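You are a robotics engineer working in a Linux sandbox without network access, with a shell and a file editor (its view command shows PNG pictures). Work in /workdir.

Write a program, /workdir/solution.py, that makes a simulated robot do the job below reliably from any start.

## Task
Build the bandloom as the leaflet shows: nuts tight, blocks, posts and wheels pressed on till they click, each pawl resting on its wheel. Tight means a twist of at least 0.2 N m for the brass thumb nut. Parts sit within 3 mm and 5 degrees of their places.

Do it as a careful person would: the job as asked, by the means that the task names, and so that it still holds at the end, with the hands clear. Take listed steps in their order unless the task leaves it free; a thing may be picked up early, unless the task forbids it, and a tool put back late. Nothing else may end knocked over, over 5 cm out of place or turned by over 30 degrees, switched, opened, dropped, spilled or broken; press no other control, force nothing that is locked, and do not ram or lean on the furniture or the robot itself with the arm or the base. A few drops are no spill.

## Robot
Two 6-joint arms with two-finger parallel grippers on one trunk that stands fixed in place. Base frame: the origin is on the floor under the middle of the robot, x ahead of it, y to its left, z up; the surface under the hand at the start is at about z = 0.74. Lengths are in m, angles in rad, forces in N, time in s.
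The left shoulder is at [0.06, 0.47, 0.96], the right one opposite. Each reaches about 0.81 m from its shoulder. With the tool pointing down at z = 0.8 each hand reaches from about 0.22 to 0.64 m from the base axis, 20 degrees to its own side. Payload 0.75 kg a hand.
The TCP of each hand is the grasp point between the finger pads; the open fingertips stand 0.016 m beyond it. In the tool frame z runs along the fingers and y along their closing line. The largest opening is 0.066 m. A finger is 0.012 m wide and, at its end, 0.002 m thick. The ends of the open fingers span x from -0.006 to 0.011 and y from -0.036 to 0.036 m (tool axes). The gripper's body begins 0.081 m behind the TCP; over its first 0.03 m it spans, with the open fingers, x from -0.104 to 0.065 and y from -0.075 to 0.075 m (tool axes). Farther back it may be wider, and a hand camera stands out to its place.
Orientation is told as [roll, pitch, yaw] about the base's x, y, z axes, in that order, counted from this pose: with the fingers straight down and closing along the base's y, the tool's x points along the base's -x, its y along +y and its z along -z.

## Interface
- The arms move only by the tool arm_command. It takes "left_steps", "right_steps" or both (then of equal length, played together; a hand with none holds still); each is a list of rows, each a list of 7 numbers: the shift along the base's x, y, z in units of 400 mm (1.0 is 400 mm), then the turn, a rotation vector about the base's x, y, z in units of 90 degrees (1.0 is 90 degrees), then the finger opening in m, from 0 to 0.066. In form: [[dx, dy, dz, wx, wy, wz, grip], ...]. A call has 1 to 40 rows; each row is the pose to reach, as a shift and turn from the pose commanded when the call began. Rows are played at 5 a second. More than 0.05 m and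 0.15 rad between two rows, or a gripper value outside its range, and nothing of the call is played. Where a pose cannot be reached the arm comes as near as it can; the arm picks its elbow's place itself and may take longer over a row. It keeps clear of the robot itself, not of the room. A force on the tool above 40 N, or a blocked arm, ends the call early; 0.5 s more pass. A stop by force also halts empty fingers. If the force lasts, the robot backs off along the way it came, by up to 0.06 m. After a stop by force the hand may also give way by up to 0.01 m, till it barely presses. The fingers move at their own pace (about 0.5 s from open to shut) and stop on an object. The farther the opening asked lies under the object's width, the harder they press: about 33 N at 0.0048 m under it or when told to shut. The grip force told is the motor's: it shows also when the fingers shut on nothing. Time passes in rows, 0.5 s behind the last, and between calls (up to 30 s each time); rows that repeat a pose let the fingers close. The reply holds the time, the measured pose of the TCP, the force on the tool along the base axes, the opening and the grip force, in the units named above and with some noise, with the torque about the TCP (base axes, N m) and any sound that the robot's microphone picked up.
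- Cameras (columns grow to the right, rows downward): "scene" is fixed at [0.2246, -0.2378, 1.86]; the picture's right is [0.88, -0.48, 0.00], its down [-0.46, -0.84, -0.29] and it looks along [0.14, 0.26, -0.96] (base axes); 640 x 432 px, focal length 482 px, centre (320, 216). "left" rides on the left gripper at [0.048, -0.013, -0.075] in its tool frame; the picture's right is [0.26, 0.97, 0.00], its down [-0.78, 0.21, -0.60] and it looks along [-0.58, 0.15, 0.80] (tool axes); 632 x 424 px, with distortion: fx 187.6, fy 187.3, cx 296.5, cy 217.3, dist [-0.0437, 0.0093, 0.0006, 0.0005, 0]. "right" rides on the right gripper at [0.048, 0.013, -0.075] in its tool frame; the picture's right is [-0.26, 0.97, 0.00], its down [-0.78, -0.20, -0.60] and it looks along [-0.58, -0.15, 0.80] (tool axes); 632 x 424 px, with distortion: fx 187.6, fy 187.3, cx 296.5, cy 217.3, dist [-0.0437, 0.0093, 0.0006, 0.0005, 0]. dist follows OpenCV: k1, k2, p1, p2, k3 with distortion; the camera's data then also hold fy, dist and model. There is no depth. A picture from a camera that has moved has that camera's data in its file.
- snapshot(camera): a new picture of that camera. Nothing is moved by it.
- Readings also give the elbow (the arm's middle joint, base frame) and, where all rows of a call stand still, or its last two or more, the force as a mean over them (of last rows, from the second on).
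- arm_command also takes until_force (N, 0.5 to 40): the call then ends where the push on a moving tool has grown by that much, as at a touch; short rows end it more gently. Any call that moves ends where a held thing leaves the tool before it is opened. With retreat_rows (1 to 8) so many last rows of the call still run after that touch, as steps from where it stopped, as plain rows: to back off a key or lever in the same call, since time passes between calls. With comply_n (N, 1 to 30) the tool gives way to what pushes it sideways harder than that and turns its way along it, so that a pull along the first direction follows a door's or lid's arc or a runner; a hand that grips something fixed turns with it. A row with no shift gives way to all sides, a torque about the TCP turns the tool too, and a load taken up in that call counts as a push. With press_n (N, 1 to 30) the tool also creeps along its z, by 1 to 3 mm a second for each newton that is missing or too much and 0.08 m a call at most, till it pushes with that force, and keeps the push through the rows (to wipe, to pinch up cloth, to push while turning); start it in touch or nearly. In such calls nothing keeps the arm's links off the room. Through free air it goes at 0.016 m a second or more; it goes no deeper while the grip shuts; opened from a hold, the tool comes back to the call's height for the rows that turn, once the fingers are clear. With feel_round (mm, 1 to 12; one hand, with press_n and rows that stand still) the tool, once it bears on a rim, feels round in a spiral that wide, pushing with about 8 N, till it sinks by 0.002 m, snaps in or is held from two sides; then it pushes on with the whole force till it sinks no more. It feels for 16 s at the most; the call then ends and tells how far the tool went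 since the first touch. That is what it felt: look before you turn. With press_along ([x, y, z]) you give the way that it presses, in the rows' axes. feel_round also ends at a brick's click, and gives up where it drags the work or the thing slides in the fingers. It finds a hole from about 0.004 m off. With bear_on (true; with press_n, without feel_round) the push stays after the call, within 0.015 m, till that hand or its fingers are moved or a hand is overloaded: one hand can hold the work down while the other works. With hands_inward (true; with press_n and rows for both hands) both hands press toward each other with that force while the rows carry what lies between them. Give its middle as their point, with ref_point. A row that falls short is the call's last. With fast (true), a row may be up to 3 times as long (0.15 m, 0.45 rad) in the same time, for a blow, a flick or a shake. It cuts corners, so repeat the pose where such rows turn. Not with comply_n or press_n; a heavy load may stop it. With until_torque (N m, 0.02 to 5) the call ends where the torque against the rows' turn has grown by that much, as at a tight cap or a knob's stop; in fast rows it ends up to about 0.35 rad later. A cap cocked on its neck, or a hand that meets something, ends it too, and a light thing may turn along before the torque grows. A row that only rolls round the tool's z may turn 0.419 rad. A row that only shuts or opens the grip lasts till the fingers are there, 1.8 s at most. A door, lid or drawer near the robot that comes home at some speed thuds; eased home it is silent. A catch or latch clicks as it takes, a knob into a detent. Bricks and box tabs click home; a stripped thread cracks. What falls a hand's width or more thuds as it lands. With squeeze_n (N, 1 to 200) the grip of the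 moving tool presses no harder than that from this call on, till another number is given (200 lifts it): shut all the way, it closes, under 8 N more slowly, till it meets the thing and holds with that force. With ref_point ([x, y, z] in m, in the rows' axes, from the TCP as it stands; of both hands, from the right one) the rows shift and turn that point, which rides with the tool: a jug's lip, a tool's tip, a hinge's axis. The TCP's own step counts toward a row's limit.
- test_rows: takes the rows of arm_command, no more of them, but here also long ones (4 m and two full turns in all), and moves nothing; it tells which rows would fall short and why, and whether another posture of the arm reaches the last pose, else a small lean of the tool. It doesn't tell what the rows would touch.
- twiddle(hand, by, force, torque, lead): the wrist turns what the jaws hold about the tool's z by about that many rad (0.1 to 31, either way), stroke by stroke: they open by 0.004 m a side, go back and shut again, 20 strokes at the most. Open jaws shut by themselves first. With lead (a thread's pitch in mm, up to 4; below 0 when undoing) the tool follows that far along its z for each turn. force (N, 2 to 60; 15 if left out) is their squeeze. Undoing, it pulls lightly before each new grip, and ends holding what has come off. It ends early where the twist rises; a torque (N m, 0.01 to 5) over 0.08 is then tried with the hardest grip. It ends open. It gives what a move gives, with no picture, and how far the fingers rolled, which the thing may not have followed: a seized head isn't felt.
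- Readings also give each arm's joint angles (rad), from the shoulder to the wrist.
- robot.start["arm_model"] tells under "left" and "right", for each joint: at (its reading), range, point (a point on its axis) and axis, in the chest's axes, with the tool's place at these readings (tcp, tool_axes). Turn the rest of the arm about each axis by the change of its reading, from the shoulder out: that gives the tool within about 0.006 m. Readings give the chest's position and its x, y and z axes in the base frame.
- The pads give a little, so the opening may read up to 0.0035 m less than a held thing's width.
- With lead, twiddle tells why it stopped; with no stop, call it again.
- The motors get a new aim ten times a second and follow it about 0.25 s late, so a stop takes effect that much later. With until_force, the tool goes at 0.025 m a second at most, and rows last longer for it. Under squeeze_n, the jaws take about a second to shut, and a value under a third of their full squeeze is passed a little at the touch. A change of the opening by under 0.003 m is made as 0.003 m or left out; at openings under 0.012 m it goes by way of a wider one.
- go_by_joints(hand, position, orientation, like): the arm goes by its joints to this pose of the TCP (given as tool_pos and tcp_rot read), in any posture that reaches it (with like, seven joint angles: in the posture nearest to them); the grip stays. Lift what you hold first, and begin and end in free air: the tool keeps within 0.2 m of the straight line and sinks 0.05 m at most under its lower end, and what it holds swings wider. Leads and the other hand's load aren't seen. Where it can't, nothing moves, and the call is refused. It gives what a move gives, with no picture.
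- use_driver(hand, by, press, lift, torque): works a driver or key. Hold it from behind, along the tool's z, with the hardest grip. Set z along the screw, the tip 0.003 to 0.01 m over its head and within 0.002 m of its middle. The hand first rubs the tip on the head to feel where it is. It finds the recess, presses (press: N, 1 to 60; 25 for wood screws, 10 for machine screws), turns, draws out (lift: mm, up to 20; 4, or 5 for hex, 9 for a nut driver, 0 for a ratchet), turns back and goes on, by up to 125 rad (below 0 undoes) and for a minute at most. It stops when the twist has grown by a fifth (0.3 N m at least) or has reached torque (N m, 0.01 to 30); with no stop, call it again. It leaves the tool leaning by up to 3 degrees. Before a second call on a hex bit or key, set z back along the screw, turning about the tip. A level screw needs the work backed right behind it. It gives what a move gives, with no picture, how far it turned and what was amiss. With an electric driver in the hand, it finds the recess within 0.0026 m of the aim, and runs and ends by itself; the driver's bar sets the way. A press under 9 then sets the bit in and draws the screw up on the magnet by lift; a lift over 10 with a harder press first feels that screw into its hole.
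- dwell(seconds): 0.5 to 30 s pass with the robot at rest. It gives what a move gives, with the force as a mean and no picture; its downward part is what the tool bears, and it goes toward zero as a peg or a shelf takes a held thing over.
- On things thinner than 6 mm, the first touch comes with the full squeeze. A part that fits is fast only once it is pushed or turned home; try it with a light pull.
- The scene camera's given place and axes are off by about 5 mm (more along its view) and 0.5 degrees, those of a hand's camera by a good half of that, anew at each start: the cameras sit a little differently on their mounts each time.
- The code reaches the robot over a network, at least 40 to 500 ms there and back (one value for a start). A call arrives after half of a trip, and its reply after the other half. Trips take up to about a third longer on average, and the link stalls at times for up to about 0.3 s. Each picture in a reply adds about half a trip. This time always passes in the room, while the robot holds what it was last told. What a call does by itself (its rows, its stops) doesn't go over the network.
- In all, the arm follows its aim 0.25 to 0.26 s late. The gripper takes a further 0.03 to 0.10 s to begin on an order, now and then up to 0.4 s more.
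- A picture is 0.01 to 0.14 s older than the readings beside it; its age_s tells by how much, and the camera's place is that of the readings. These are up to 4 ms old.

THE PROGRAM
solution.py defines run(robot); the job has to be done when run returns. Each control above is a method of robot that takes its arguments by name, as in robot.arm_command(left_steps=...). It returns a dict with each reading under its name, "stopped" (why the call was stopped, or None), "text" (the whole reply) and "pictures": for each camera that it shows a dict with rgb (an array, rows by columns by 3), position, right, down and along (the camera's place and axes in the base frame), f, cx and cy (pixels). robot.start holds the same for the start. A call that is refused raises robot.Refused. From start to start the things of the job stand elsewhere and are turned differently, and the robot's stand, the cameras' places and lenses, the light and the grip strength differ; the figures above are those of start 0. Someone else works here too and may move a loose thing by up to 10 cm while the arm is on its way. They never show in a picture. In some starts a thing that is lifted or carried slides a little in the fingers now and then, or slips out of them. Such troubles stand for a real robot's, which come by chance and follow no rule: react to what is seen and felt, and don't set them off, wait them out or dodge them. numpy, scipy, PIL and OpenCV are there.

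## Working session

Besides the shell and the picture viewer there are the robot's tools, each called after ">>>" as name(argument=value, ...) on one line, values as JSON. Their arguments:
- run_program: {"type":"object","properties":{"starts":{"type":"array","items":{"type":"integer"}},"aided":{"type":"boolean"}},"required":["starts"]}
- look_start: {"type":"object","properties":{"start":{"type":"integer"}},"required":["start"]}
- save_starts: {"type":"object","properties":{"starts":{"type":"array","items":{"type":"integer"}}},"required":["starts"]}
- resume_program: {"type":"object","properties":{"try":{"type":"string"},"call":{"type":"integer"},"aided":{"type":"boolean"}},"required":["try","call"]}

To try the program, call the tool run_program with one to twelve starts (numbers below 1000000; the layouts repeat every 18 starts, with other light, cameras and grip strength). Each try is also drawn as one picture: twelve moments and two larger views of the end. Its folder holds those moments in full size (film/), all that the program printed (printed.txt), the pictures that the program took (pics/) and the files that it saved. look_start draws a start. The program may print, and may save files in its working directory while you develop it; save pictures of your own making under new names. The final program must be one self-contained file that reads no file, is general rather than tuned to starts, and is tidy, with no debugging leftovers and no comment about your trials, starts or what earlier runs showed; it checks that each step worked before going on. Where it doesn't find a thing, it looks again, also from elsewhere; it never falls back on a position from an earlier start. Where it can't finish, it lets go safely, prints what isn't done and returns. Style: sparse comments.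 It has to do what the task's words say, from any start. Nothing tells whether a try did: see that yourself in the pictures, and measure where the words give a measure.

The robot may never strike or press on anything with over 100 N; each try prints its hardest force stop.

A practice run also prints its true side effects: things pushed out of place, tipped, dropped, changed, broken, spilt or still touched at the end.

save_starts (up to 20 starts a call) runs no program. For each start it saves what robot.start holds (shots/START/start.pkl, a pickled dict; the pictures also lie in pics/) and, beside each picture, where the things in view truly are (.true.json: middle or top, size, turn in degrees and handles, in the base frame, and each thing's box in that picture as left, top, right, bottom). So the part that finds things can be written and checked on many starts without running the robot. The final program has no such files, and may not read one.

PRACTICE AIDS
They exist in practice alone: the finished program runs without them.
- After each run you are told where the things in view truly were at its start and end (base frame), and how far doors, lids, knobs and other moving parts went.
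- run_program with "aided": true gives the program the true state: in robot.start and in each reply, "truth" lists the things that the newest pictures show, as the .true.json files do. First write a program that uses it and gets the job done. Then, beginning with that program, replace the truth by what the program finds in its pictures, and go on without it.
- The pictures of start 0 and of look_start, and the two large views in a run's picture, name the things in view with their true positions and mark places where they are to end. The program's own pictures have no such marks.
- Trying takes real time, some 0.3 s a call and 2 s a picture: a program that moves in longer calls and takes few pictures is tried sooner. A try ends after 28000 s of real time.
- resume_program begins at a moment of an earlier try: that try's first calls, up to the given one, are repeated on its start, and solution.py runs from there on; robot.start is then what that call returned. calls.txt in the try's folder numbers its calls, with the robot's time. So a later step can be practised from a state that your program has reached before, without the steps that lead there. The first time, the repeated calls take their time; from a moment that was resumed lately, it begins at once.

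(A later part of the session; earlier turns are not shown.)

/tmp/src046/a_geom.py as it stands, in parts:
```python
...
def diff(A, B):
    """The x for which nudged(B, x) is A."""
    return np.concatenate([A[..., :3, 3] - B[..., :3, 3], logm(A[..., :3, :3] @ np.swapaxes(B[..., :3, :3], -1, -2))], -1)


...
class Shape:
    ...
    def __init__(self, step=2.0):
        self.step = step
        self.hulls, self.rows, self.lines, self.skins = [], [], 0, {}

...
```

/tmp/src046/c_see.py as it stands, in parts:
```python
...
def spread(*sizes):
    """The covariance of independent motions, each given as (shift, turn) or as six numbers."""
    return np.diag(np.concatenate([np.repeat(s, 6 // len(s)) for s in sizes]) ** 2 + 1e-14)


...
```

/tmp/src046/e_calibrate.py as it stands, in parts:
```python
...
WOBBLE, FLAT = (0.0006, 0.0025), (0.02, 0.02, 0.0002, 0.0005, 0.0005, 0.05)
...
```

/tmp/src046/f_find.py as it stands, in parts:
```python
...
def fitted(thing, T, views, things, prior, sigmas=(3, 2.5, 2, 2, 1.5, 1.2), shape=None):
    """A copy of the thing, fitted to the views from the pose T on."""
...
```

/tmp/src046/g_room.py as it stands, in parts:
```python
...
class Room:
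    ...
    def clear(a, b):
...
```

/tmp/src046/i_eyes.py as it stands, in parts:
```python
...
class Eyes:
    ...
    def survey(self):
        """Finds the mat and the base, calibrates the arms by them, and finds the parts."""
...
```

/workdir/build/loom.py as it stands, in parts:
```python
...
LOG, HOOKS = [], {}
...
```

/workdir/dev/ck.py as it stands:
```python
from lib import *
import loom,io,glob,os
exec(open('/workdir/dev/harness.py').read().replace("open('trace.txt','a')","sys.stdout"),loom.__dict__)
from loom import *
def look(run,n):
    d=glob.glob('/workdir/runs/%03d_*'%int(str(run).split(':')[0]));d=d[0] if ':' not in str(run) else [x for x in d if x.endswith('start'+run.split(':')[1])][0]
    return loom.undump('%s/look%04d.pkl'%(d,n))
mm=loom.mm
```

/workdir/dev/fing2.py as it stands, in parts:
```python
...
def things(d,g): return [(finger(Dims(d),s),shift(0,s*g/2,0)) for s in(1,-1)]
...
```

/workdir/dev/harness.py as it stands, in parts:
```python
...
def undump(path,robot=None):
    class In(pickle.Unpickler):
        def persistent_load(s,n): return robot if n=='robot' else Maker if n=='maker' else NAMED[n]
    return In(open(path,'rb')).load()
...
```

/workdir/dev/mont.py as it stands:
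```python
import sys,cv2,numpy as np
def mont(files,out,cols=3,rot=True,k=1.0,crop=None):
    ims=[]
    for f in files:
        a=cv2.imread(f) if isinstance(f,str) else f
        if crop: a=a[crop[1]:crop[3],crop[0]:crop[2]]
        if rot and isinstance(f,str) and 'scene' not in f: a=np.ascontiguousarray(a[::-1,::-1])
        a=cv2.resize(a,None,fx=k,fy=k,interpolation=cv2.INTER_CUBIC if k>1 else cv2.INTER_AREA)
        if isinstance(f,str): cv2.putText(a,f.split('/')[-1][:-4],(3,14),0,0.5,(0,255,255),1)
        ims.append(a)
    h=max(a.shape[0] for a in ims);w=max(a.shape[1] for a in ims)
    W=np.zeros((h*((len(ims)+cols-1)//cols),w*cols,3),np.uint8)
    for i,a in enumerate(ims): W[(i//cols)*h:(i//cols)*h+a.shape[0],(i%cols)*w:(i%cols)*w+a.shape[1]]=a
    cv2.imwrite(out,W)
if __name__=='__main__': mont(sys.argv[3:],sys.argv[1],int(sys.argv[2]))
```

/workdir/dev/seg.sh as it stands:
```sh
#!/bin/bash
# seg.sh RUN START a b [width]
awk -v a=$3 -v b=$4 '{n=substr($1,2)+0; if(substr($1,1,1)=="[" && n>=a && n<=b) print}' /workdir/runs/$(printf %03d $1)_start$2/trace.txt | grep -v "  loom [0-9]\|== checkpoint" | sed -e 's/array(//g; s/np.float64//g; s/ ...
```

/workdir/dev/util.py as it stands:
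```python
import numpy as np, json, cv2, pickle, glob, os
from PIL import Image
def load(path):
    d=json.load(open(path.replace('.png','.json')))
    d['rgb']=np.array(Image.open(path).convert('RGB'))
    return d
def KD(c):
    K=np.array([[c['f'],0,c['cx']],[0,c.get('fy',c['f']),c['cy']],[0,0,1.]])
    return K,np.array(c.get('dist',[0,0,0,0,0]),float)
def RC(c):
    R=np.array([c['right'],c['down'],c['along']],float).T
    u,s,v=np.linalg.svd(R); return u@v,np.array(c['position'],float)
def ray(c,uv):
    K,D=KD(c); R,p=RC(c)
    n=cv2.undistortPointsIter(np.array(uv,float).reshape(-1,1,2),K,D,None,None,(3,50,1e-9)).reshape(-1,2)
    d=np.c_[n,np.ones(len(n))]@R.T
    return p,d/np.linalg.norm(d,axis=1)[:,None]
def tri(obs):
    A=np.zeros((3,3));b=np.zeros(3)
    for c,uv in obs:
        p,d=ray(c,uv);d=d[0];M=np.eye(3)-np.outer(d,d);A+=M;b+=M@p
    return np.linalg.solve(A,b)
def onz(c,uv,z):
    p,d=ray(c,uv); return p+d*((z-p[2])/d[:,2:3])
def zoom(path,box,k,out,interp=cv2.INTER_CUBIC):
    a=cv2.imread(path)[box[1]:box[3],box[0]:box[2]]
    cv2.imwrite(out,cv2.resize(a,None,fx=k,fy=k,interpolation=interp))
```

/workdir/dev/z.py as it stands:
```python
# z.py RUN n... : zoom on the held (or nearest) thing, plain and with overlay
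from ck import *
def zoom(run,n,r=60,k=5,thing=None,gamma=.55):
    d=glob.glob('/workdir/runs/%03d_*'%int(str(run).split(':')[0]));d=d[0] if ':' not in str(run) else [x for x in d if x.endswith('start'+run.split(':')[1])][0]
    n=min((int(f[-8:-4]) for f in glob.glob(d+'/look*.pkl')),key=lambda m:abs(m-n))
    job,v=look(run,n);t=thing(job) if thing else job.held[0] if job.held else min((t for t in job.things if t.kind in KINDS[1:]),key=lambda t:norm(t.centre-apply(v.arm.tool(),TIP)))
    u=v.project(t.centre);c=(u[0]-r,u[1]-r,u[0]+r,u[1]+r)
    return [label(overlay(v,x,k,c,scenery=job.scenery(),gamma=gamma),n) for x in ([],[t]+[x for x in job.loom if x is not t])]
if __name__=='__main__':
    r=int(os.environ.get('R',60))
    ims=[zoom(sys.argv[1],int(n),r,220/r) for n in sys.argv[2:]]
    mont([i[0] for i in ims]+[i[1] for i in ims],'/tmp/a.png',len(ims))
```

View /tmp/a.png

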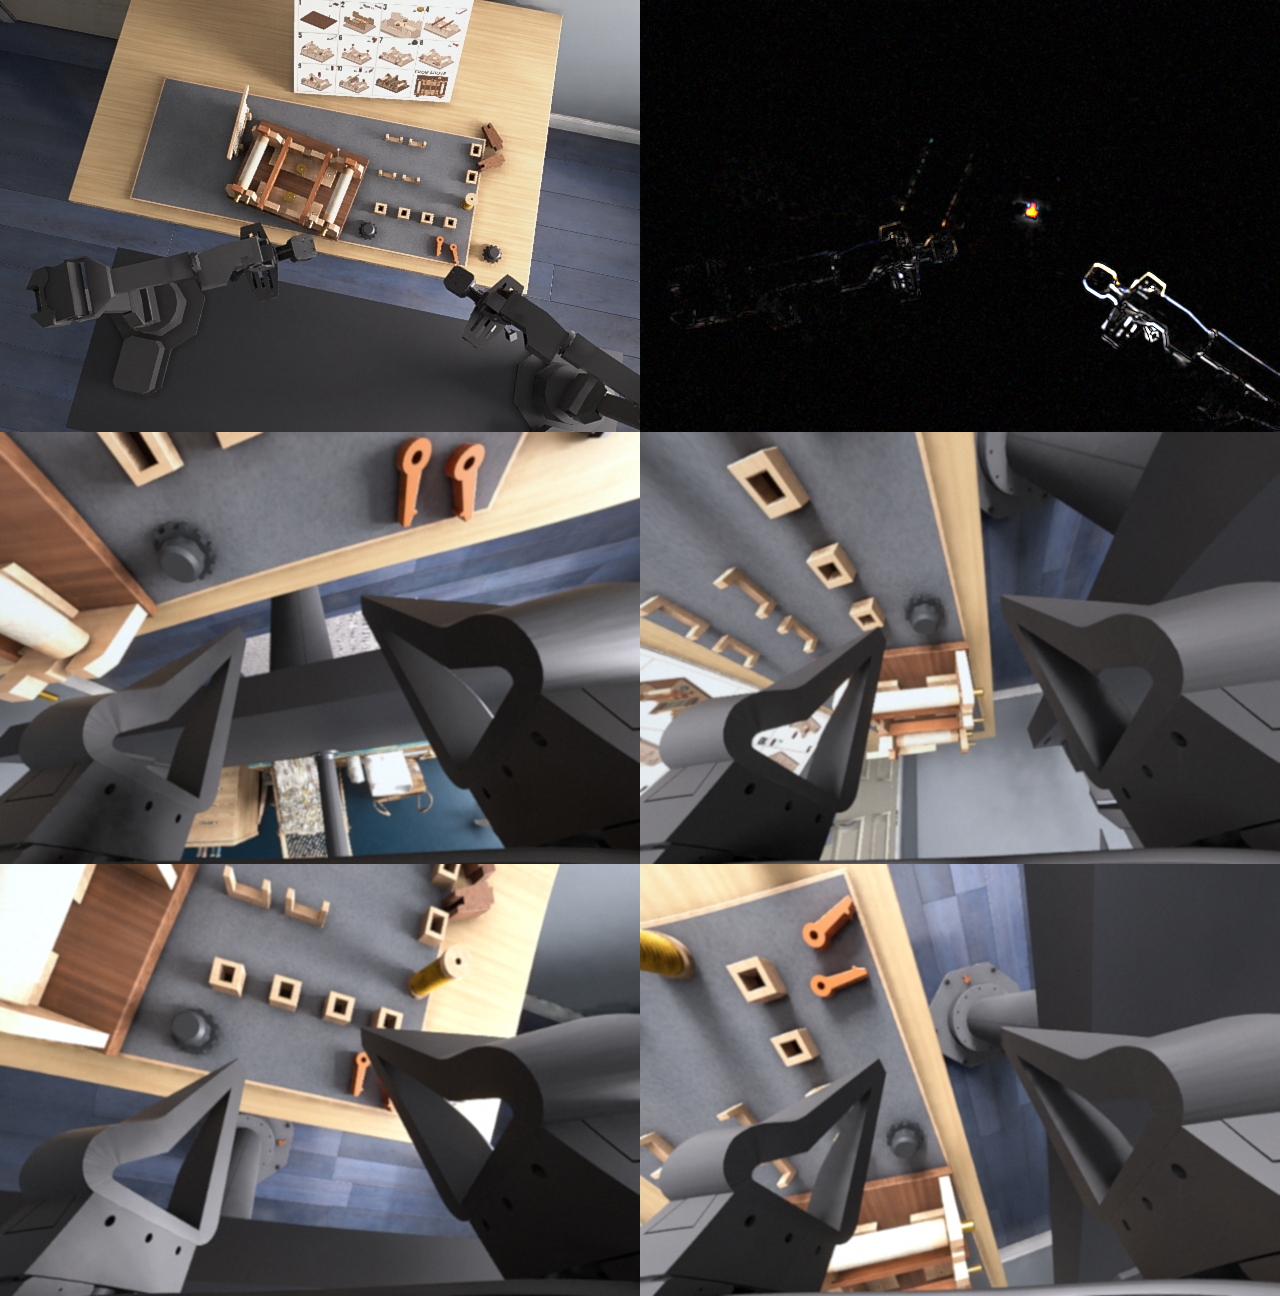

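```bash
cd /workdir; grep -n "MISHAP\|lost\|refind\|search\|near\|thud\|shove\|aside \[\|paw " runs/046_start57/trace.txt | sed -e 's/array(//g; s/np.float64//g; s/  */ /g' | cut -c1-170 | head -50; cd dev; cat t_m.py; sed -n 1,60p lib.py
```

```text
2:[60] pla 26 ear 17 hed 23 bea 29,27 bra 34,26 pos 38,19 whe 17,12 bob 30 blo 21,23,20,-1 nut 30,-12 paw 30,-11
5:[61] lost block [ 0.6722 -0.2054 0.7529]
10:[71] near 0.65 0.65 -0 -0 -0 7 8 -5
11:[71] refind block 0.02 [([ 0.672 , -0.2056, 0.7529]), (0.65), (0.06)), ([ 0.672 , -0.2056, 0.7529]), (0.65), 1.0)]
12:[71] lost pawl [ 0.4051 -0.2504 0.7525]
17:[83] near 0.62 0.62 0 -0 0 1 -35 -11
18:[83] refind pawl 0.02 [([ 0.4054, -0.2507, 0.7528]), (0.62), 1.0)]
19:[83] lost nut [0.3014 0.3885 0.7499]
24:[94] near 0.62 0.62 3 1 0 54 -687 277
25:[94] refind nut 0.02 [([0.3029, 0.3893, 0.7446]), (0.48), (0.05)), ([0.3036, 0.3892, 0.75 ]), (0.62), 1.0)]
27:[94] aside [0.3512 0.5859 0. ] 46 47 1000 47 46 1000 1000 45 45 45 1000 1000 [0.91 0.91 0.91 0.91 0.91 0.91 0.91 0.91 0.91 0.91 0.91 0.91]
86:[161] lost block [0.353 0.5853 0.7563]
91:[172] near 0.71 0.71 -0 -0 0 -42 -10 3
92:[172] refind block 0.02 [([0.3529, 0.5852, 0.7569]), (0.71), (0.29)), ([0.3529, 0.5852, 0.7568]), (0.71), 1.0)]
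164:[276] MISHAP the nut does not come to lie right in the hand
294:[643] MISHAP no way for the left arm
540:[944] lost heddle [0.5474 0.3993 0.8006]
545:[955] near 0.65 0.65 -2 5 1 8 15 0
546:[955] refind heddle 0.02 [([0.5449, 0.4045, 0.8012]), (0.65), (0.37)), ([0.5452, 0.4044, 0.8019]), (0.65), 1.0)]
547:[955] lost bobbin [ 0.4758 -0.2167 0.7761]
552:[966] near 0.68 0.68 1 -0 -0 12 6 15
553:[966] refind bobbin 0.02 [([ 0.4763, -0.217 , 0.7758]), (0.65), (0.21)), ([ 0.4764, -0.217 , 0.7757]), (0.68), 1.0)]
554:[966] lost wheel [0.3058 0.1474 0.7574]
559:[978] near 0.46 0.46 -6 8 0 71 -7 -256
560:[978] refind wheel 0.02 [([0.2982, 0.1556, 0.757 ]), (0.43), (0.06))]
561:[978] lost wheel [ 0.3203 -0.0907 0.7588]
566:[989] near 0.38 0.38 3 -1 0 6 -42 -43
567:[989] refind wheel 0.02 []
575:[1006] near 0.42 0.35 2 1 -1 68 -43 -57
576:[1006] refind wheel 0.11 [([ 0.3222, -0.0922, 0.7562]), (0.41), (-0.1))]
577:[1006] lost pawl [ 0.3572 -0.1634 0.7548]
582:[1016] near 0.80 0.80 1 -0 -1 -25 21 11
583:[1016] refind pawl 0.02 [([ 0.3582, -0.1635, 0.7538]), (0.76), (0.4)), ([ 0.3582, -0.1635, 0.7538]), (0.8), 1.0)]
584:[1016] lost block [0.3529 0.5852 0.7569]
589:[1027] near 0.70 0.70 -0 1 -1 -6 -7 4
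590:[1027] refind block 0.02 [([0.3525, 0.5864, 0.7555]), (0.68), (0.29)), ([0.3525, 0.5864, 0.7556]), (0.7), 1.0)]
741:[1229] MISHAP the pawl is not where it was
743:[1231] lost pawl [ 0.4054 -0.2507 0.7528]
748:[1241] near 0.36 0.34 3 -9 -3 33 41 77
749:[1241] refind pawl 0.02 []
755:[1254] near 0.34 0.28 2 8 -3 -7 -46 165
756:[1254] refind pawl 0.11 []
771:[1289] search [('pawl', [ 0.3582, -0.1635, 0.7538]), 1.0)]
847:[1413] search [('pawl', [0.3663, 0.3313, 0.8439]), 1.0)]
848:[1413] MISHAP no pawl is to be found
864:[1447] search [('pawl', [ 0.5889, -0.2656, 0.7479]), (-0.29))]
866:[1447] aside [ 0.4591 -0.3138 0. ] 1000 1000 1000 1000 1000 1000 1000 1000 1000 1000 1000 1000 [0.84 0.83 0.85 0.82 0.82 0.83 0.83 0.84 0.83 9.83 0.83 0.82]
868:[1447] MISHAP the pawl cannot be got at
871:[1448] aside [ 0.4591 -0.3138 0. ] 1000 1000 1000 1000 1000 1000 1000 1000 1000 1000 1000 1000 [0.83 0.84 0.84 0.82 0.82 0.83 0.83 0.84 0.83 9.83 0.82 0.82]
873:[1448] MISHAP the pawl cannot be got at
from z import *
loom.HOOKS.clear()
ims=[]
for a in sys.argv[1:]:
    run,s,n=a.split(':');job,v=look(run+':'+s,int(n))
    ims.append(label(overlay(v,[t for t in job.things if not t.in_hand],1.3,None,scenery=job.scenery(),gamma=.8),a))
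    mat=job.things[0];f=fitted(mat,mat.T,[job.scene],job.things,spread(FLAT),(4,3,2,2,1.5,1.2));print(a,'scene: mat moved',mm(diff(f.T,mat.T)),'fit %.2f'%f.fit,'was %.2f'%rate(copy.copy(mat),[job.scene],job.things[1:]))
mont(ims,'/tmp/a.png',2)
import sys,glob,json
sys.path.insert(0,'/workdir/build')
from loom import *
from util import load
from mont import mont
def overlay(view,things,k=2,crop=None,flip=True,scenery=None,gamma=1.0):
    im=view.rgb[...,::-1]
    if gamma!=1: im=(255*(im/255.)**gamma).astype(np.uint8)
    im=cv2.resize(np.ascontiguousarray(im),None,fx=k,fy=k,interpolation=cv2.INTER_CUBIC)
    for t in things:
        e=Edges(view,t.shape,t.T,in_front(view,t,things if scenery is None else scenery),not getattr(t,'in_hand',False))
        if not len(e): continue
        P,uv,n,G=e.place(t.T)
        for (u,v),o in zip((uv+.5)*k-.5,e.outline): cv2.circle(im,(int(u*16),int(v*16)),10,(0,255,0) if o else (255,200,0),-1,cv2.LINE_AA,4)
    if crop is not None:
        x0,y0,x1,y1=[int(c*k) for c in crop];m=max(0,-x0,-y0,x1-im.shape[1],y1-im.shape[0])
        im=cv2.copyMakeBorder(im,m,m,m,m,0)[y0+m:y1+m,x0+m:x1+m]
    return np.ascontiguousarray(im[::-1,::-1]) if flip else np.ascontiguousarray(im)
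def topdown(view,z,x0,x1,y0,y1,s=4000):
    xs=x1-(np.arange(int((x1-x0)*s))+.5)/s;ys=y1-(np.arange(int((y1-y0)*s))+.5)/s
    X,Y=np.meshgrid(xs,ys,indexing='ij');uv=view.project(np.stack([X,Y,np.full_like(X,z)],-1)).astype(np.float32)
    return cv2.remap(np.ascontiguousarray(view.rgb[...,::-1]),uv,None,cv2.INTER_CUBIC)
def label(im,s): cv2.putText(im,str(s),(3,14),0,.5,(0,255,255),1);return im
def truth(n): return json.load(open('/workdir/shots/%d/pics/000_scene.true.json'%(n%18)))['things']
```

```bash
cd /workdir; dev/seg.sh 46 57 1220 1232 170; dev/seg.sh 46 57 935 946 170; grep -c . runs/046_start57/trace.txt; cd dev; python t_m.py 46:57:1229
```

```text
[1222] >> arm_command heard: snap
[1222] pinch 47.6 33.1 -0.1 -0.6 -0.0 -6.7 -7.7 25.5
[1227] loom fit 0.71 0.73 -4.7 9.0 0.1 0.1 0.2 -9.7
[1227] plan pawl 4.1 ['R17', 'L8']
[1229] orient 0.28 0.55 23 9.0 -6.3 0.2 -8.6 -4.1 12.7
[1229] seen 1.0 -1.5 0.2 31.9 9.8 -31.2 fit 0.28
[1229] MISHAP the pawl is not where it was
[1231] loom fit 0.72 0.73 -0.1 0.7 0.1 -0.0 0.3 -6.2
[1231] lost pawl [ 0.4054 -0.2507 0.7528]
[935] press 16 -1.0 -0.6 -1.0 [-2.8 1.4 18.7]
[936] press 20 -1.0 -0.6 -1.3 [-4.2 3. 19.9]
[937] >> arm_command heard: snap
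[937] press 24 -1.0 -0.8 -2.0 [-3.5 3.2 22.7]
[944] loom fit 0.73 0.74 -4.6 6.6 0.1 0.1 0.2 -14.5
[944] lost heddle [0.5474 0.3993 0.8006]
946
46:57:1229 scene: mat moved -4.7 8.0 0.0 0.1 -0.1 -11.7 fit 0.77 was 0.45
```

View /tmp/a.png

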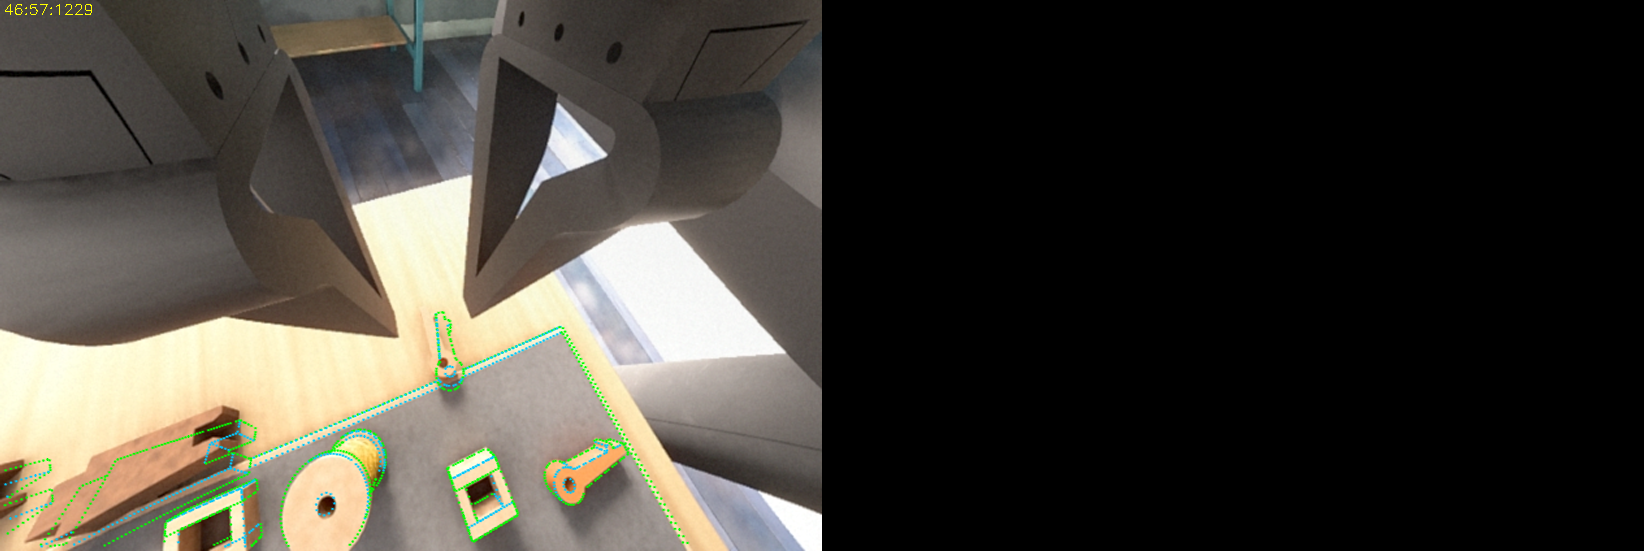

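```bash
cd /workdir; grep -n "MISHAP\|lost\|refind\|search\|thud\|shove\|aside \[\|paw \|plan post" runs/046_start53/trace.txt | sed -e 's/array(//g; s/np.float64//g; s/  */ /g' | cut -c1-150 | tail -42; ls runs/046_start53/pics | grep scene.png | sort -n | tr '\n' ' '; grep -n "MISHAP\|shove\|aside \[\|plan post" runs/046_start54/trace.txt | cut -c1-150
```

```text
841:[1363] plan post 0.0 ['L15']
864:[1390] plan post 12.0 []
865:[1390] MISHAP no way to move the post
867:[1391] lost post [ 0.682 -0.2322 0.7515]
873:[1402] refind post 0.02 [([ 0.6846, -0.2321, 0.7504]), (0.64), 1.0)]
874:[1402] plan post 12.0 []
875:[1402] aside [ 0.4467 -0.2968 0. ] 36 46 1000 1000 35 31 30 43 1000 1000 40 36 [0.99 0.9 0.88 0.89 0.99 1.05 1.06 0.92 0.89 0.9 0.95 0.98]
876:[1402] plan post 12.0 []
877:[1402] shove post 57 1.26 39 58 0 tilt 0.85 42 16 -2 -246 -203 -1089
880:[1409] MISHAP no way to move the post
882:[1411] lost post [ 0.7043 -0.2071 0.7517]
888:[1422] refind post 0.02 [([ 0.7051, -0.2236, 0.7456]), (0.72), (0.36)), ([ 0.7052, -0.2236, 0.7455]), (0.71), 1.0)]
889:[1422] plan post 12.0 []
890:[1422] aside [ 0.4467 -0.2968 0. ] 36 46 1000 1000 35 31 30 43 1000 1000 40 36 [0.99 0.9 0.88 0.89 0.99 1.06 1.07 0.92 0.89 0.9 0.95 0.98]
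891:[1422] plan post 12.0 []
892:[1422] shove post 8 1.99 -33 52 0 tilt 0.60 11 29 2 3 31 -627
895:[1428] MISHAP no way to move the post
897:[1430] lost post [ 0.7044 -0.1874 0.7479]
903:[1440] refind post 0.02 [([ 0.7058, -0.188 , 0.7451]), (0.66), (0.22)), ([ 0.7054, -0.1879, 0.7455]), (0.63), 1.0)]
904:[1440] plan post 12.0 []
905:[1440] aside [ 0.4467 -0.2968 0. ] 36 46 1000 1000 35 31 30 43 1000 1000 40 36 [1. 0.91 0.88 0.9 1. 1.06 1.07 0.93 0.89 0.9 0.95 0.99]
906:[1440] plan post 12.0 []
907:[1440] shove post 2 2.58 4 43 0 tilt 0.60 16 8 3 31 41 -325
910:[1446] MISHAP no way to move the post
912:[1448] lost post [ 0.7165 -0.1747 0.7479]
918:[1458] refind post 0.02 [([ 0.7177, -0.1718, 0.746 ]), (0.63), (0.2)), ([ 0.7177, -0.1718, 0.746 ]), (0.61), 1.0)]
919:[1458] plan post 12.0 []
920:[1458] aside [ 0.4467 -0.2968 0. ] 36 46 1000 1000 34 31 30 44 1000 49 39 37 [1. 0.91 0.89 0.91 1.02 1.06 1.07 0.92 0.9 0.91 0.97 1. ]
921:[1458] plan post 12.0 []
922:[1458] MISHAP the post cannot be got at
924:[1459] plan post 12.0 []
925:[1459] aside [ 0.4467 -0.2968 0. ] 36 46 1000 1000 34 31 30 44 1000 49 39 37 [1. 0.91 0.89 0.91 1.02 1.06 1.08 0.92 0.9 0.91 0.97 1. ]
926:[1459] plan post 12.0 []
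927:[1459] MISHAP the post cannot be got at
929:[1460] plan post 12.0 []
930:[1460] aside [ 0.4467 -0.2968 0. ] 36 46 1000 1000 34 31 30 44 1000 49 39 37 [1. 0.91 0.89 0.91 1.02 1.06 1.07 0.92 0.9 0.91 0.97 1. ]
931:[1460] plan post 12.0 []
932:[1460] MISHAP the post cannot be got at
934:[1461] plan post 12.0 []
935:[1461] aside [ 0.4467 -0.2968 0. ] 36 46 1000 1000 34 31 30 44 1000 49 39 37 [1. 0.91 0.89 0.9 1.02 1.06 1.07 0.92 0.9 0.91 0.97 1. ]
936:[1461] plan post 12.0 []
937:[1461] MISHAP the post cannot be got at
000_scene.png 003_scene.png 085_scene.png 098_scene.png 127_scene.png 138_scene.png 152_scene.png 173_scene.png 174_scene.png 210_scene.png 250_scene.png 452_scene.png 462_scene.png 535_scene.png 708_scene.png 783_scene.png 839_scene.png 872_scene.png 922_scene.png 963_scene.png 1016_scene.png 1063_scene.png 1111_scene.png 1125_scene.png 1172_scene.png 1223_scene.png 1272_scene.png 1321_scene.png 1395_scene.png 1445_scene.png 1446_scene.png 1457_scene.png 1466_scene.png 1477_scene.png 1485_scene.png 1495_scene.png 1503_scene.png 1513_scene.png 1514_scene.png 1515_scene.png 1516_scene.png 13:[72] aside [0.4516 0.5783 0.    ] 46 46 46 46 46 46 46 46 46 46 46 46 [0.91 0.91 0.91 0.91 0.91 0.91 0.91 0.91 0.91 0.91 0.91 0.91]
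32:[91] aside [ 0.356 -0.141  0.   ] 23 21 25 26 21 20 20 25 26 22 21 26 [0.99 1.01 0.96 0.95 1.   1.02 1.02 0.97 0.96 0.99 1.   0.95]
51:[111] aside [0.3469 0.6241 0.    ] 1000 1000 1000 1000 1000 1000 1000 1000 1000 1000 1000 1000 [1. 1. 1. 1. 1. 1. 1. 1. 1. 1. 1. 1.]
427:[811] MISHAP the block is not where it was
793:[1297] plan post 3.7 ['R25', 'L16']
803:[1306] plan post 4.3 ['R24', 'L16']
809:[1318] plan post 0.7 ['L15']
831:[1344] plan post 12.0 []
832:[1344] MISHAP no way to move the post
841:[1356] plan post 12.0 []
842:[1356] aside [ 0.5201 -0.2622  0.    ] 15 14 25 42 38 26 21 20 29 39 40 26 [1.11 1.16 0.99 0.82 0.85 0.98 1.03 1.03 0.94 0.84 0.83 0.98]
843:[1356] plan post 12.0 []
844:[1356] shove post 150 0.38 21 -72 0 tilt 0.60 -9 -51 -4 -103 -330 -408
847:[1364] MISHAP no way to move the post
856:[1376] plan post 12.0 []
857:[1376] aside [ 0.5201 -0.2622  0.    ] 15 14 25 42 38 26 21 20 29 39 40 26 [1.11 1.16 0.99 0.82 0.86 0.98 1.04 1.04 0.95 0.85 0.84 0.98]
858:[1376] plan post 12.0 []
859:[1376] shove post 104 0.96 -7 -79 0 tilt 0.60 -26 -51 -0 4 -23 -341
862:[1382] MISHAP no way to move the post
871:[1396] plan post 3.2 ['R31', 'L16']
881:[1406] plan post 2.1 ['R30', 'L16']
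883:[1407] MISHAP the post slipped out
892:[1422] plan post 2.6 ['R31', 'L16']
902:[1431] plan post 2.2 ['R30', 'L16']
908:[1445] plan post 0.0 ['L15']
```

```bash
cd /workdir; python - <<'E'
import cv2,numpy as np
d='runs/046_start53/pics/'
ims=[cv2.imread(d+'%03d_scene.png'%n) for n in (3,1445,1466,1485)]
cv2.imwrite('/tmp/a.png',np.vstack([np.hstack([cv2.resize(i[60:300,280:600],None,fx=2,fy=2,interpolation=cv2.INTER_CUBIC) for i in ims[k:k+2]]) for k in (0,2)]))
E
cat dev/dry.py; grep -l "shove" runs/0[34]*/trace.txt
```

```text
# kinematic dry run of the job on cached layouts: no pictures, ideal arms
from ds import *
import loom,io
BUF=io.StringIO();loom.BUF=BUF
exec(open('/workdir/dev/harness.py').read().replace("open('trace.txt','a')","BUF"),loom.__dict__)
loom.HOOKS['checkpoint']=lambda *a:0
N=dict(calls=0,rows=0,looks=0)
def play(s,aims,grip=None,**how):
    s.grip=s.grip if grip is None else float(np.clip(grip,0,WIDEST));N['calls']+=1;N['rows']+=len(aims)
    s.gap=max(s.grip,getattr(s,'want',.0056)) if s.grip==0 else s.grip;s.aim=aims[-1];s.stopped=None;s.heard+=['snap']*(s.grip<.016 and not s.held and getattr(s,'pressing',0));return True
glide0=Arm.glide
def glide(s,path,*a,**k):
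    glide0(s,path,*a,**k);s.q=s.aim=path[-1]
    if slack(s.q)<-.02: loom.say('OUT OF RANGE',s.side,s.q)
    return True
def sweep(s,path,*a,**k):
    return roll(s,path[-1][5],path[-1])
Arm.sweep=sweep
def roll(s,to,aim=None,*a,**k):
    aim=s.aim if aim is None else aim
    if s.grip==0: s.turned=getattr(s,'turned',0)+to-s.aim[5]
    s.q=np.r_[aim[:5] if s.grip==0 else s.q[:5],to];s.aim=np.r_[aim[:5],to];s.torque=np.array([0,0,.1+.5*max(0,getattr(s,'turned',0)-37)]);N['calls']+=1;return True
screw0=Builder.screw
def screw(s,goal):
    for arm in s.arms: arm.turned=0;arm.want=.025
    screw0(s,goal)
    for arm in s.arms: arm.turned=0
Builder.screw=screw;Arm.roll=roll;Arm.go_by_joints=lambda s,q:setattr(s,'q',q)
Arm.play,Arm.glide=play,glide;Arm.snapshot=lambda s:None
def count(*a,**k): N['looks']+=1
loom.rate=lambda t,*a:1
route0=loom.route
def route(arm,q,room,*a):
    p=route0(arm,q,room,*a)
    if p is None: loom.say('NOROUTE slack %.2f'%slack(q),'clear',[round(room.clearance([s]),3) for s in arm.solids(arm.q)[:-1]],[round(room.clearance([s]),3) for s in arm.solids(q)[:-1]],arm.q.round(1),q.round(1))
    return p
loom.route=route
close0=Builder.close
def close(s,arm,t,G,w): arm.want=w;close0(s,arm,t,G,w)
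Builder.close=close;drag0=Builder.drag
def drag(s,*a): s.arms[0].want=.0056;drag0(s,*a)
Builder.drag=drag
Builder.take_stock=lambda s:[s.park(a) for a in s.arms]
for name in ('look','look_in_hand','look_across','find_loom'): setattr(Builder,name,count)
def picture(*a): loom.say('  posted');raise Blocked()
Builder.picture=picture
def inspect(s,goal,arm=None):
    goal.aside=.002;goal.out=.006*(goal.kind is NUT and not any(getattr(a,'turned',0)>37 for a in s.arms));goal.spin=0
    if goal.kind is PAWL:
        goal.k=getattr(goal,'k',0)+1;goal.out=.003*(goal.k==1);goal.spin=.1*np.sign(goal.T[0,3])*(goal.k<3)
Builder.inspect=inspect;home0=Builder.press_home
def home(s,goal):
    for a in s.arms: a.pressing=1
    home0(s,goal)
    for a in s.arms: a.pressing=0
Builder.press_home=home
loom.HOOKS['mishap']=lambda e:(fails.append(str(e) if isinstance(e,Mishap) else loom.traceback.format_exc()[-300:]),loom.say('MISHAP',e))
def make(n):
    arms,scene,things,views=cached(n,'found');job=Job(arms[0].robot);job.arms=arms;job.things=things;job.scene=scene;job.loom=[t for t in things if t.kind is BASE]
    for a in arms: a.heard=job.heard;a.q=a.joints(pose(expm(-1.1*a.sign*EZ)@DOWN,(.18,.23*a.sign,1)))
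    for t in job.loose():
        if t.shape.radius<.06 and strain(t,[x for x in things if x.kind in (SHEET,BASE)])>.001 and lowest([t.solid])<level_at(things,t.centre): t.T=moved(t.T,EZ*(level_at(things,t.centre)-lowest([t.solid])).clip(0,.004))
    return job
if __name__=='__main__':
  for n in map(int,sys.argv[1:]):
    job=make(n);t0=time.process_time();BUF.truncate(0);BUF.seek(0);N.update(calls=0,rows=0,looks=0);fails=[]
    try: job.persist(job.site_base,tries=4)
    except Mishap as e: fails.append('SITE')
    for goal in job.goals:
        try: job.persist(job.place,goal,keep=goal.kind,tries=5)
        except Mishap as e:
            fails.append('GAVE UP');loom.say('FAIL',e)
            t=goal.thing or next((a.held for a in job.arms if a.held),None) or (job.loose(goal.kind)+[None])[0]
            for a in job.arms: a.held=None;a.gap=WIDEST;a.q=a.joints(pose(expm(-1.1*a.sign*EZ)@DOWN,(.18,.23*a.sign,1)))
            if t: fails[-1]+=' %s %s%s'%(t.kind.name,t.centre.round(2),t.T[2,:3].round(1));t.in_hand=False;t.T=job.base.T@goal.T;job.loom.append(t)
    txt=BUF.getvalue();open('/tmp/dry%d.txt'%n,'w').write(txt)
    print(n,'%.0fs'%(time.process_time()-t0),*N.values(),'base',job.base.T[:2,3].round(3),'%.0f'%np.degrees(heading(job.base.T[:3,0])),'str %.1f'%job.stretch(job.base.T),'site',txt.count('site'),'closes',txt.count('close'),'oor',txt.count('OUT OF'),fails,flush=True)
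runs/045_start43/trace.txt
runs/046_start53/trace.txt
runs/046_start54/trace.txt
runs/046_start57/trace.txt
```

View /tmp/a.png

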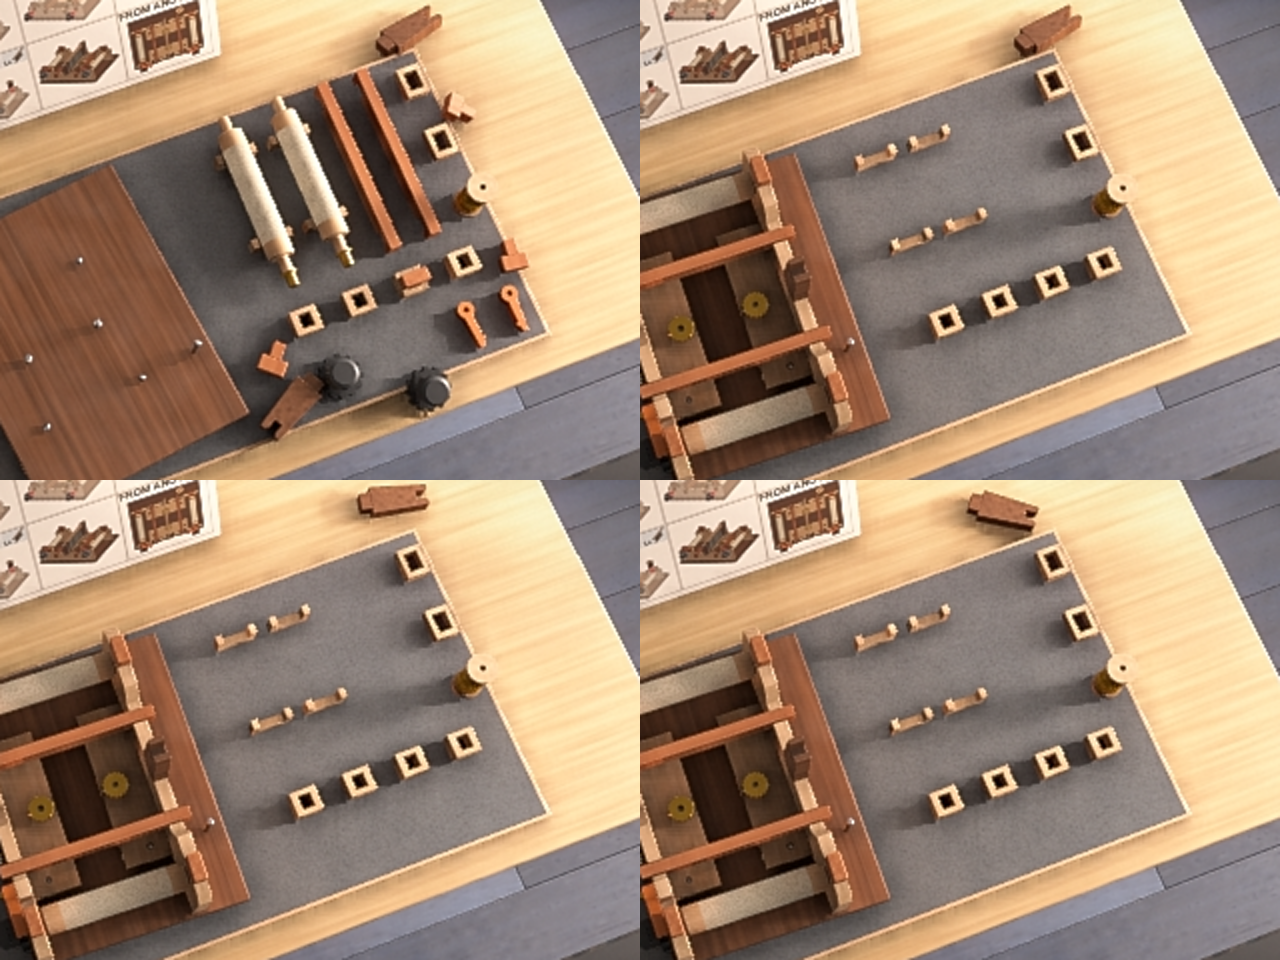

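```bash
cd /workdir; ls shots | tr '\n' ' '; python - <<'E'
import cv2,numpy as np,glob
fs=['shots/%d/pics/000_scene.png'%n for n in (17,1007,1025)]+glob.glob('runs/*_start35/pics/003_scene.png')[:1]+['runs/046_start53/pics/003_scene.png']+glob.glob('runs/*_start17/pics/003_scene.png')[:1]
print(fs)
ims=[cv2.imread(f) for f in fs];ims+=[ims[0]*0]*(6-len(ims))
cv2.imwrite('/tmp/a.png',np.vstack([np.hstack(ims[k:k+2]) for k in (0,2,4)]))
E
```

```text
0 1 10 1000 1001 1002 1003 1004 1005 1006 1007 1008 1009 1010 1011 1012 1013 1014 1015 1016 1017 1018 1019 1020 1021 1022 1023 1024 1025 1026 1027 1028 1029 1030 1031 1032 1033 1034 1035 1036 1037 1038 1039 11 12 13 14 15 16 17 2 3 4 5 6 7 8 9 ['shots/17/pics/000_scene.png', 'shots/1007/pics/000_scene.png', 'shots/1025/pics/000_scene.png', 'runs/040_start35/pics/003_scene.png', 'runs/046_start53/pics/003_scene.png', 'runs/017_start17/pics/003_scene.png']
```

View /tmp/a.png

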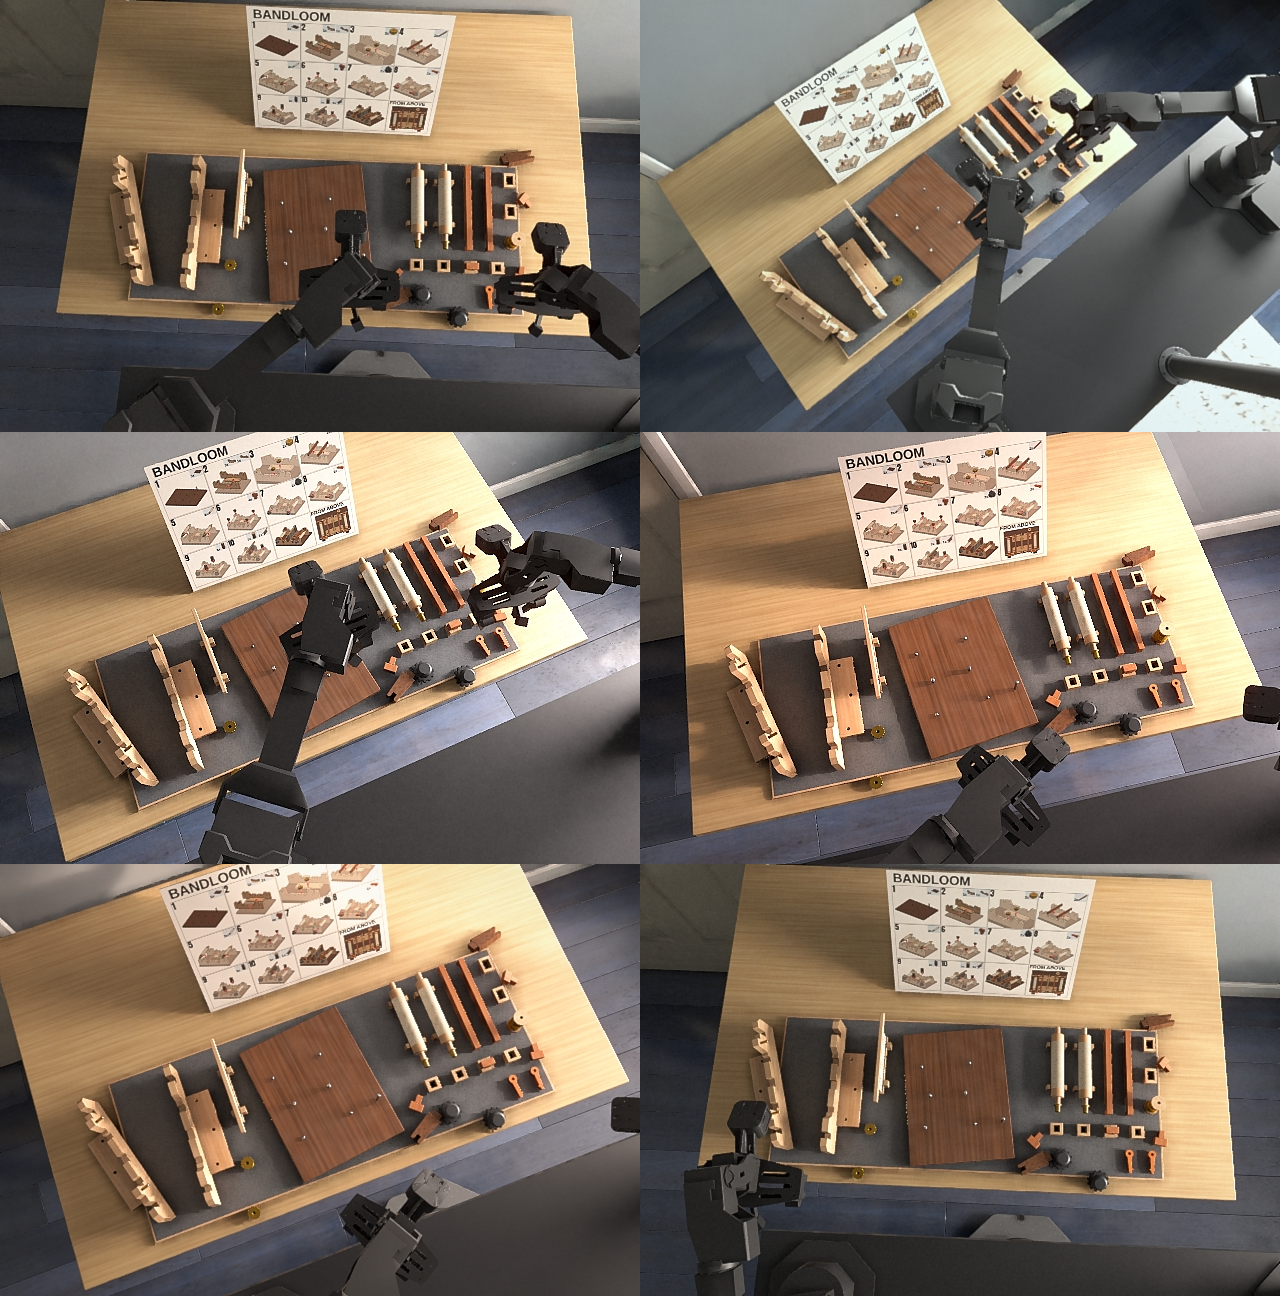

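```bash
cd /workdir; dev/seg.sh 46 52 1515 1545 200; grep -h MISHAP runs/04[56]_*/trace.txt | sed 's/^\[[0-9]*\] //' | cut -c1-70 | sort | uniq -c | sort -rn; grep -H "loom fit" runs/046_start57/trace.txt | cut -d: -f2 | awk '{ if (($6>2.5||$6<-2.5||$7>2.5||$7<-2.5)) print }'
```

```text
[1515] hover 1.7 1.2 18.9 7.4 -6.2 -1.2
[1516] tap 1.7 5.6 17.3 23.4 -10.2 -0.6 [ 5.2 -2.8 12.8]
[1519] lengthwise 0.0 -3.1 -3.1
[1519] hold -10.2 0.1 -18.1 -10.7 432.4 -45.7 fit 0.60 0.47 0.66
[1519] spiral -0.5 5.6 37.8 -411.7 -25.8 8.1 [ 9.7 -6.4 7.8]
[1520] tap 1.5 4.1 44.8 26.5 -22.7 12.9 [ 3.5 -0.3 21.4]
[1523] lengthwise -3.0 -0.0 2.7
[1523] hold 1.0 -1.2 -7.0 3.2 298.0 -11.4 fit 0.55 0.32 0.66
[1523] spiral -0.7 -5.6 49.2 -286.9 -12.1 8.4 [ 6.6 -3. 12.5]
[1524] tap -5.7 -8.4 27.5 -30.5 8.1 19.0 [ 4.4 -2.5 -2.8]
[1525] tap -5.1 -4.6 13.0 -15.6 5.8 24.9 [1.1 0.1 4.4]
[1526] >> arm_command stopped in row 8 (left hand): the force on the tool passed its limit at 45 N (the readings are from after the stop); the commanded pose is now the measured one stops so far: 1, t
[1526] MISHAP the left arm stopped: stopped in row 8 (left hand): the force on the tool passed its limit at 45 N (the readings are from after the stop); the commanded pose is now the measured one
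[1527] >> arm_command stops so far: 1, the hardest at 45 N
[1528] >> arm_command stops so far: 1, the hardest at 45 N
[1529] >> arm_command stops so far: 1, the hardest at 45 N
[1530] loom fit 0.66 0.65 1.3 0.3 -0.0 -0.0 0.1 0.0
[1530] plan heddle 4.7 ['L7', 'R16', 'L7']
[1531] >> arm_command stops so far: 1, the hardest at 45 N
[1532] hold 1.1 -0.4 0.3 -26.8 -11.2 8.9 fit 0.47
[1533] >> arm_command stops so far: 1, the hardest at 45 N
[1534] across fit 0.73
[1535] >> arm_command stops so far: 1, the hardest at 45 N
[1536] >> arm_command stops so far: 1, the hardest at 45 N
[1537] >> arm_command stops so far: 1, the hardest at 45 N
[1538] >> arm_command stops so far: 1, the hardest at 45 N
[1539] >> arm_command stops so far: 1, the hardest at 45 N
[1540] >> arm_command stops so far: 1, the hardest at 45 N
[1540] close right heddle miss -0.2 0.7 -0.8 -4.7 1.8 -2.1 gap 15.1 15.9 31.6
[1541] >> arm_command stops so far: 1, the hardest at 45 N
[1542] >> arm_command stops so far: 1, the hardest at 45 N
[1543] >> arm_command stops so far: 1, the hardest at 45 N
[1544] >> go_by_joints stops so far: 1, the hardest at 45 N
[1545] hold 0.8 0.4 -2.3 31.3 64.8 7.6 fit 0.72
[1545] plan heddle 2.3 ['R15', 'L7']
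      7 MISHAP no way to move the post
      6 MISHAP the fingers missed the block
      5 MISHAP the right arm stopped: something is in its way
      5 MISHAP the pawl cannot be got at
      5 MISHAP the block is not where it was
      5 MISHAP no way to move the pawl
      4 MISHAP the post is not where it was
      4 MISHAP the post cannot be got at
      3 MISHAP no way for the left arm
      2 MISHAP the pawl is not where it was
      2 MISHAP the nut is not in its place
      2 MISHAP the nut does not come to lie right in the hand
      2 MISHAP the nut does not come tight
      2 MISHAP the heddle is not where it was
      2 MISHAP the fingers missed the wheel
      2 MISHAP the fingers missed the pawl
      2 MISHAP the block slipped out
      1 MISHAP the wheel slipped out
      1 MISHAP the post slipped out
      1 MISHAP the pawl slipped out
      1 MISHAP the left arm stopped: stopped in row 8 (left hand): the force o
      1 MISHAP the left arm stopped: stopped in row 12 (left hand): the force 
      1 MISHAP the heddle is not in its place
      1 MISHAP the fingers missed the post
      1 MISHAP the fingers missed the nut
      1 MISHAP the fingers missed the brace
      1 MISHAP the eared side does not go in
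      1 MISHAP the bobbin is not where it was
      1 MISHAP the beam slipped out
      1 MISHAP no way to move the block
      1 MISHAP no pawl is to be found
      1 MISHAP no block is to be found
[944]   loom fit 0.73 0.74 -4.6 6.6 0.1 0.1 0.2 -14.5
[1080]   loom fit 0.72 0.73 -4.9 4.5 0.1 0.1 0.3 -7.0
[1151]   loom fit 0.73 0.73 -5.4 0.9 0.0 0.1 0.3 -12.6
[1227]   loom fit 0.71 0.73 -4.7 9.0 0.1 0.1 0.2 -9.7
[1380]   loom fit 0.72 0.73 -4.6 3.5 0.1 0.1 0.2 -11.9
```

```bash
cd /workdir/dev; cat > t_mat.py <<'E'
# mat pose in every scene picture of a run, relative to the survey's
from z import *
loom.HOOKS.clear()
for d in sys.argv[1:]:
    job,views=loom.undump(d+'/survey.pkl');mat=job.things[0]
    fs=sorted(glob.glob(d+'/pics/*_scene.png'),key=lambda f:int(f.split('/')[-1].split('_')[0]))[2:]
    ref=fitted(mat,mat.T,[job.scene],job.things,spread(FLAT),(4,3,2,2,1.5,1.2));out=[];T=ref.T;last=0*diff(T,T)
    for f in fs:
        v=copy.copy(job.scene);v.__init__(load(f[:-4]) if False else dict(rgb=cv2.imread(f)[...,::-1].copy(),**{k:x for k,x in json.load(open(f[:-4]+'.json')).items() if k!='rgb'}));v.T=job.scene.T;v.covered=job.scene.covered
        r=fitted(mat,T,[v],[mat],spread(FLAT),(4,3,2,2,1.5,1.2));T=r.T;e=diff(T,ref.T)
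        if abs((e-last)*(1,1,0,0,0,.4)).max()>.001: out.append('%s:%s(%.2f)'%(f.split('/')[-1][:-10],mm(e[[0,1,5]]),r.fit));last=e
    print(d[-11:],'ref',mm(diff(ref.T,mat.T)[[0,1,5]]),'%.2f'%ref.fit,len(fs),' | '.join(out),flush=True)
E
python t_mat.py ../runs/046_* ../runs/045_* 2>&1 | cut -c1-330
```

```text
046_start48 ref -0.2 -0.2 0.2 0.77 31 1396:0.0 -0.6 -2.5(0.75)
046_start49 ref -0.5 -0.2 -1.3 0.81 33 482:-0.3 1.1 1.1(0.82) | 1024:-1.4 1.2 1.2(0.82)
046_start50 ref -0.4 0.1 0.1 0.79 46 362:1.7 -0.9 -0.0(0.77) | 869:2.9 -1.9 1.5(0.78)
046_start51 ref -0.5 0.1 -0.2 0.79 46 659:-0.6 1.1 -0.6(0.78)
046_start52 ref -0.4 0.6 -0.1 0.81 33 627:1.1 -0.5 -0.5(0.75)
046_start53 ref -0.3 0.1 0.5 0.75 39 963:-1.0 0.2 1.0(0.75)
046_start54 ref -0.4 -0.1 0.0 0.80 38 
046_start55 ref -0.4 0.5 0.6 0.75 34 689:1.0 -0.5 -0.6(0.73)
046_start56 ref -0.4 0.3 0.1 0.77 31 498:1.3 -0.3 -2.0(0.74) | 913:2.4 -0.9 -1.7(0.75)
046_start57 ref -0.4 0.5 -0.0 0.77 48 995:-4.4 7.3 -11.5(0.76)
045_start40 ref -0.5 0.4 0.3 0.77 34 458:1.1 -0.5 -0.9(0.74) | 1332:2.2 -1.0 -0.4(0.74)
045_start41 ref -0.2 -0.2 -0.5 0.77 36 
045_start42 ref -0.4 0.5 0.2 0.74 29 680:1.1 -0.9 -0.0(0.73)
045_start43 ref -0.3 0.8 -1.1 0.75 32 
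045_start44 ref -0.5 0.0 -0.6 0.82 35 701:0.4 1.0 -0.1(0.79)
045_start45 ref -0.4 0.6 0.6 0.77 29 1103:1.2 -1.0 0.3(0.78)
045_start46 ref -0.4 0.1 -0.3 0.74 47 1033:-0.5 1.3 -0.6(0.75)
045_start47 ref 0.1 -0.4 -0.6 0.80 33 621:0.7 -1.1 -0.1(0.79)
```

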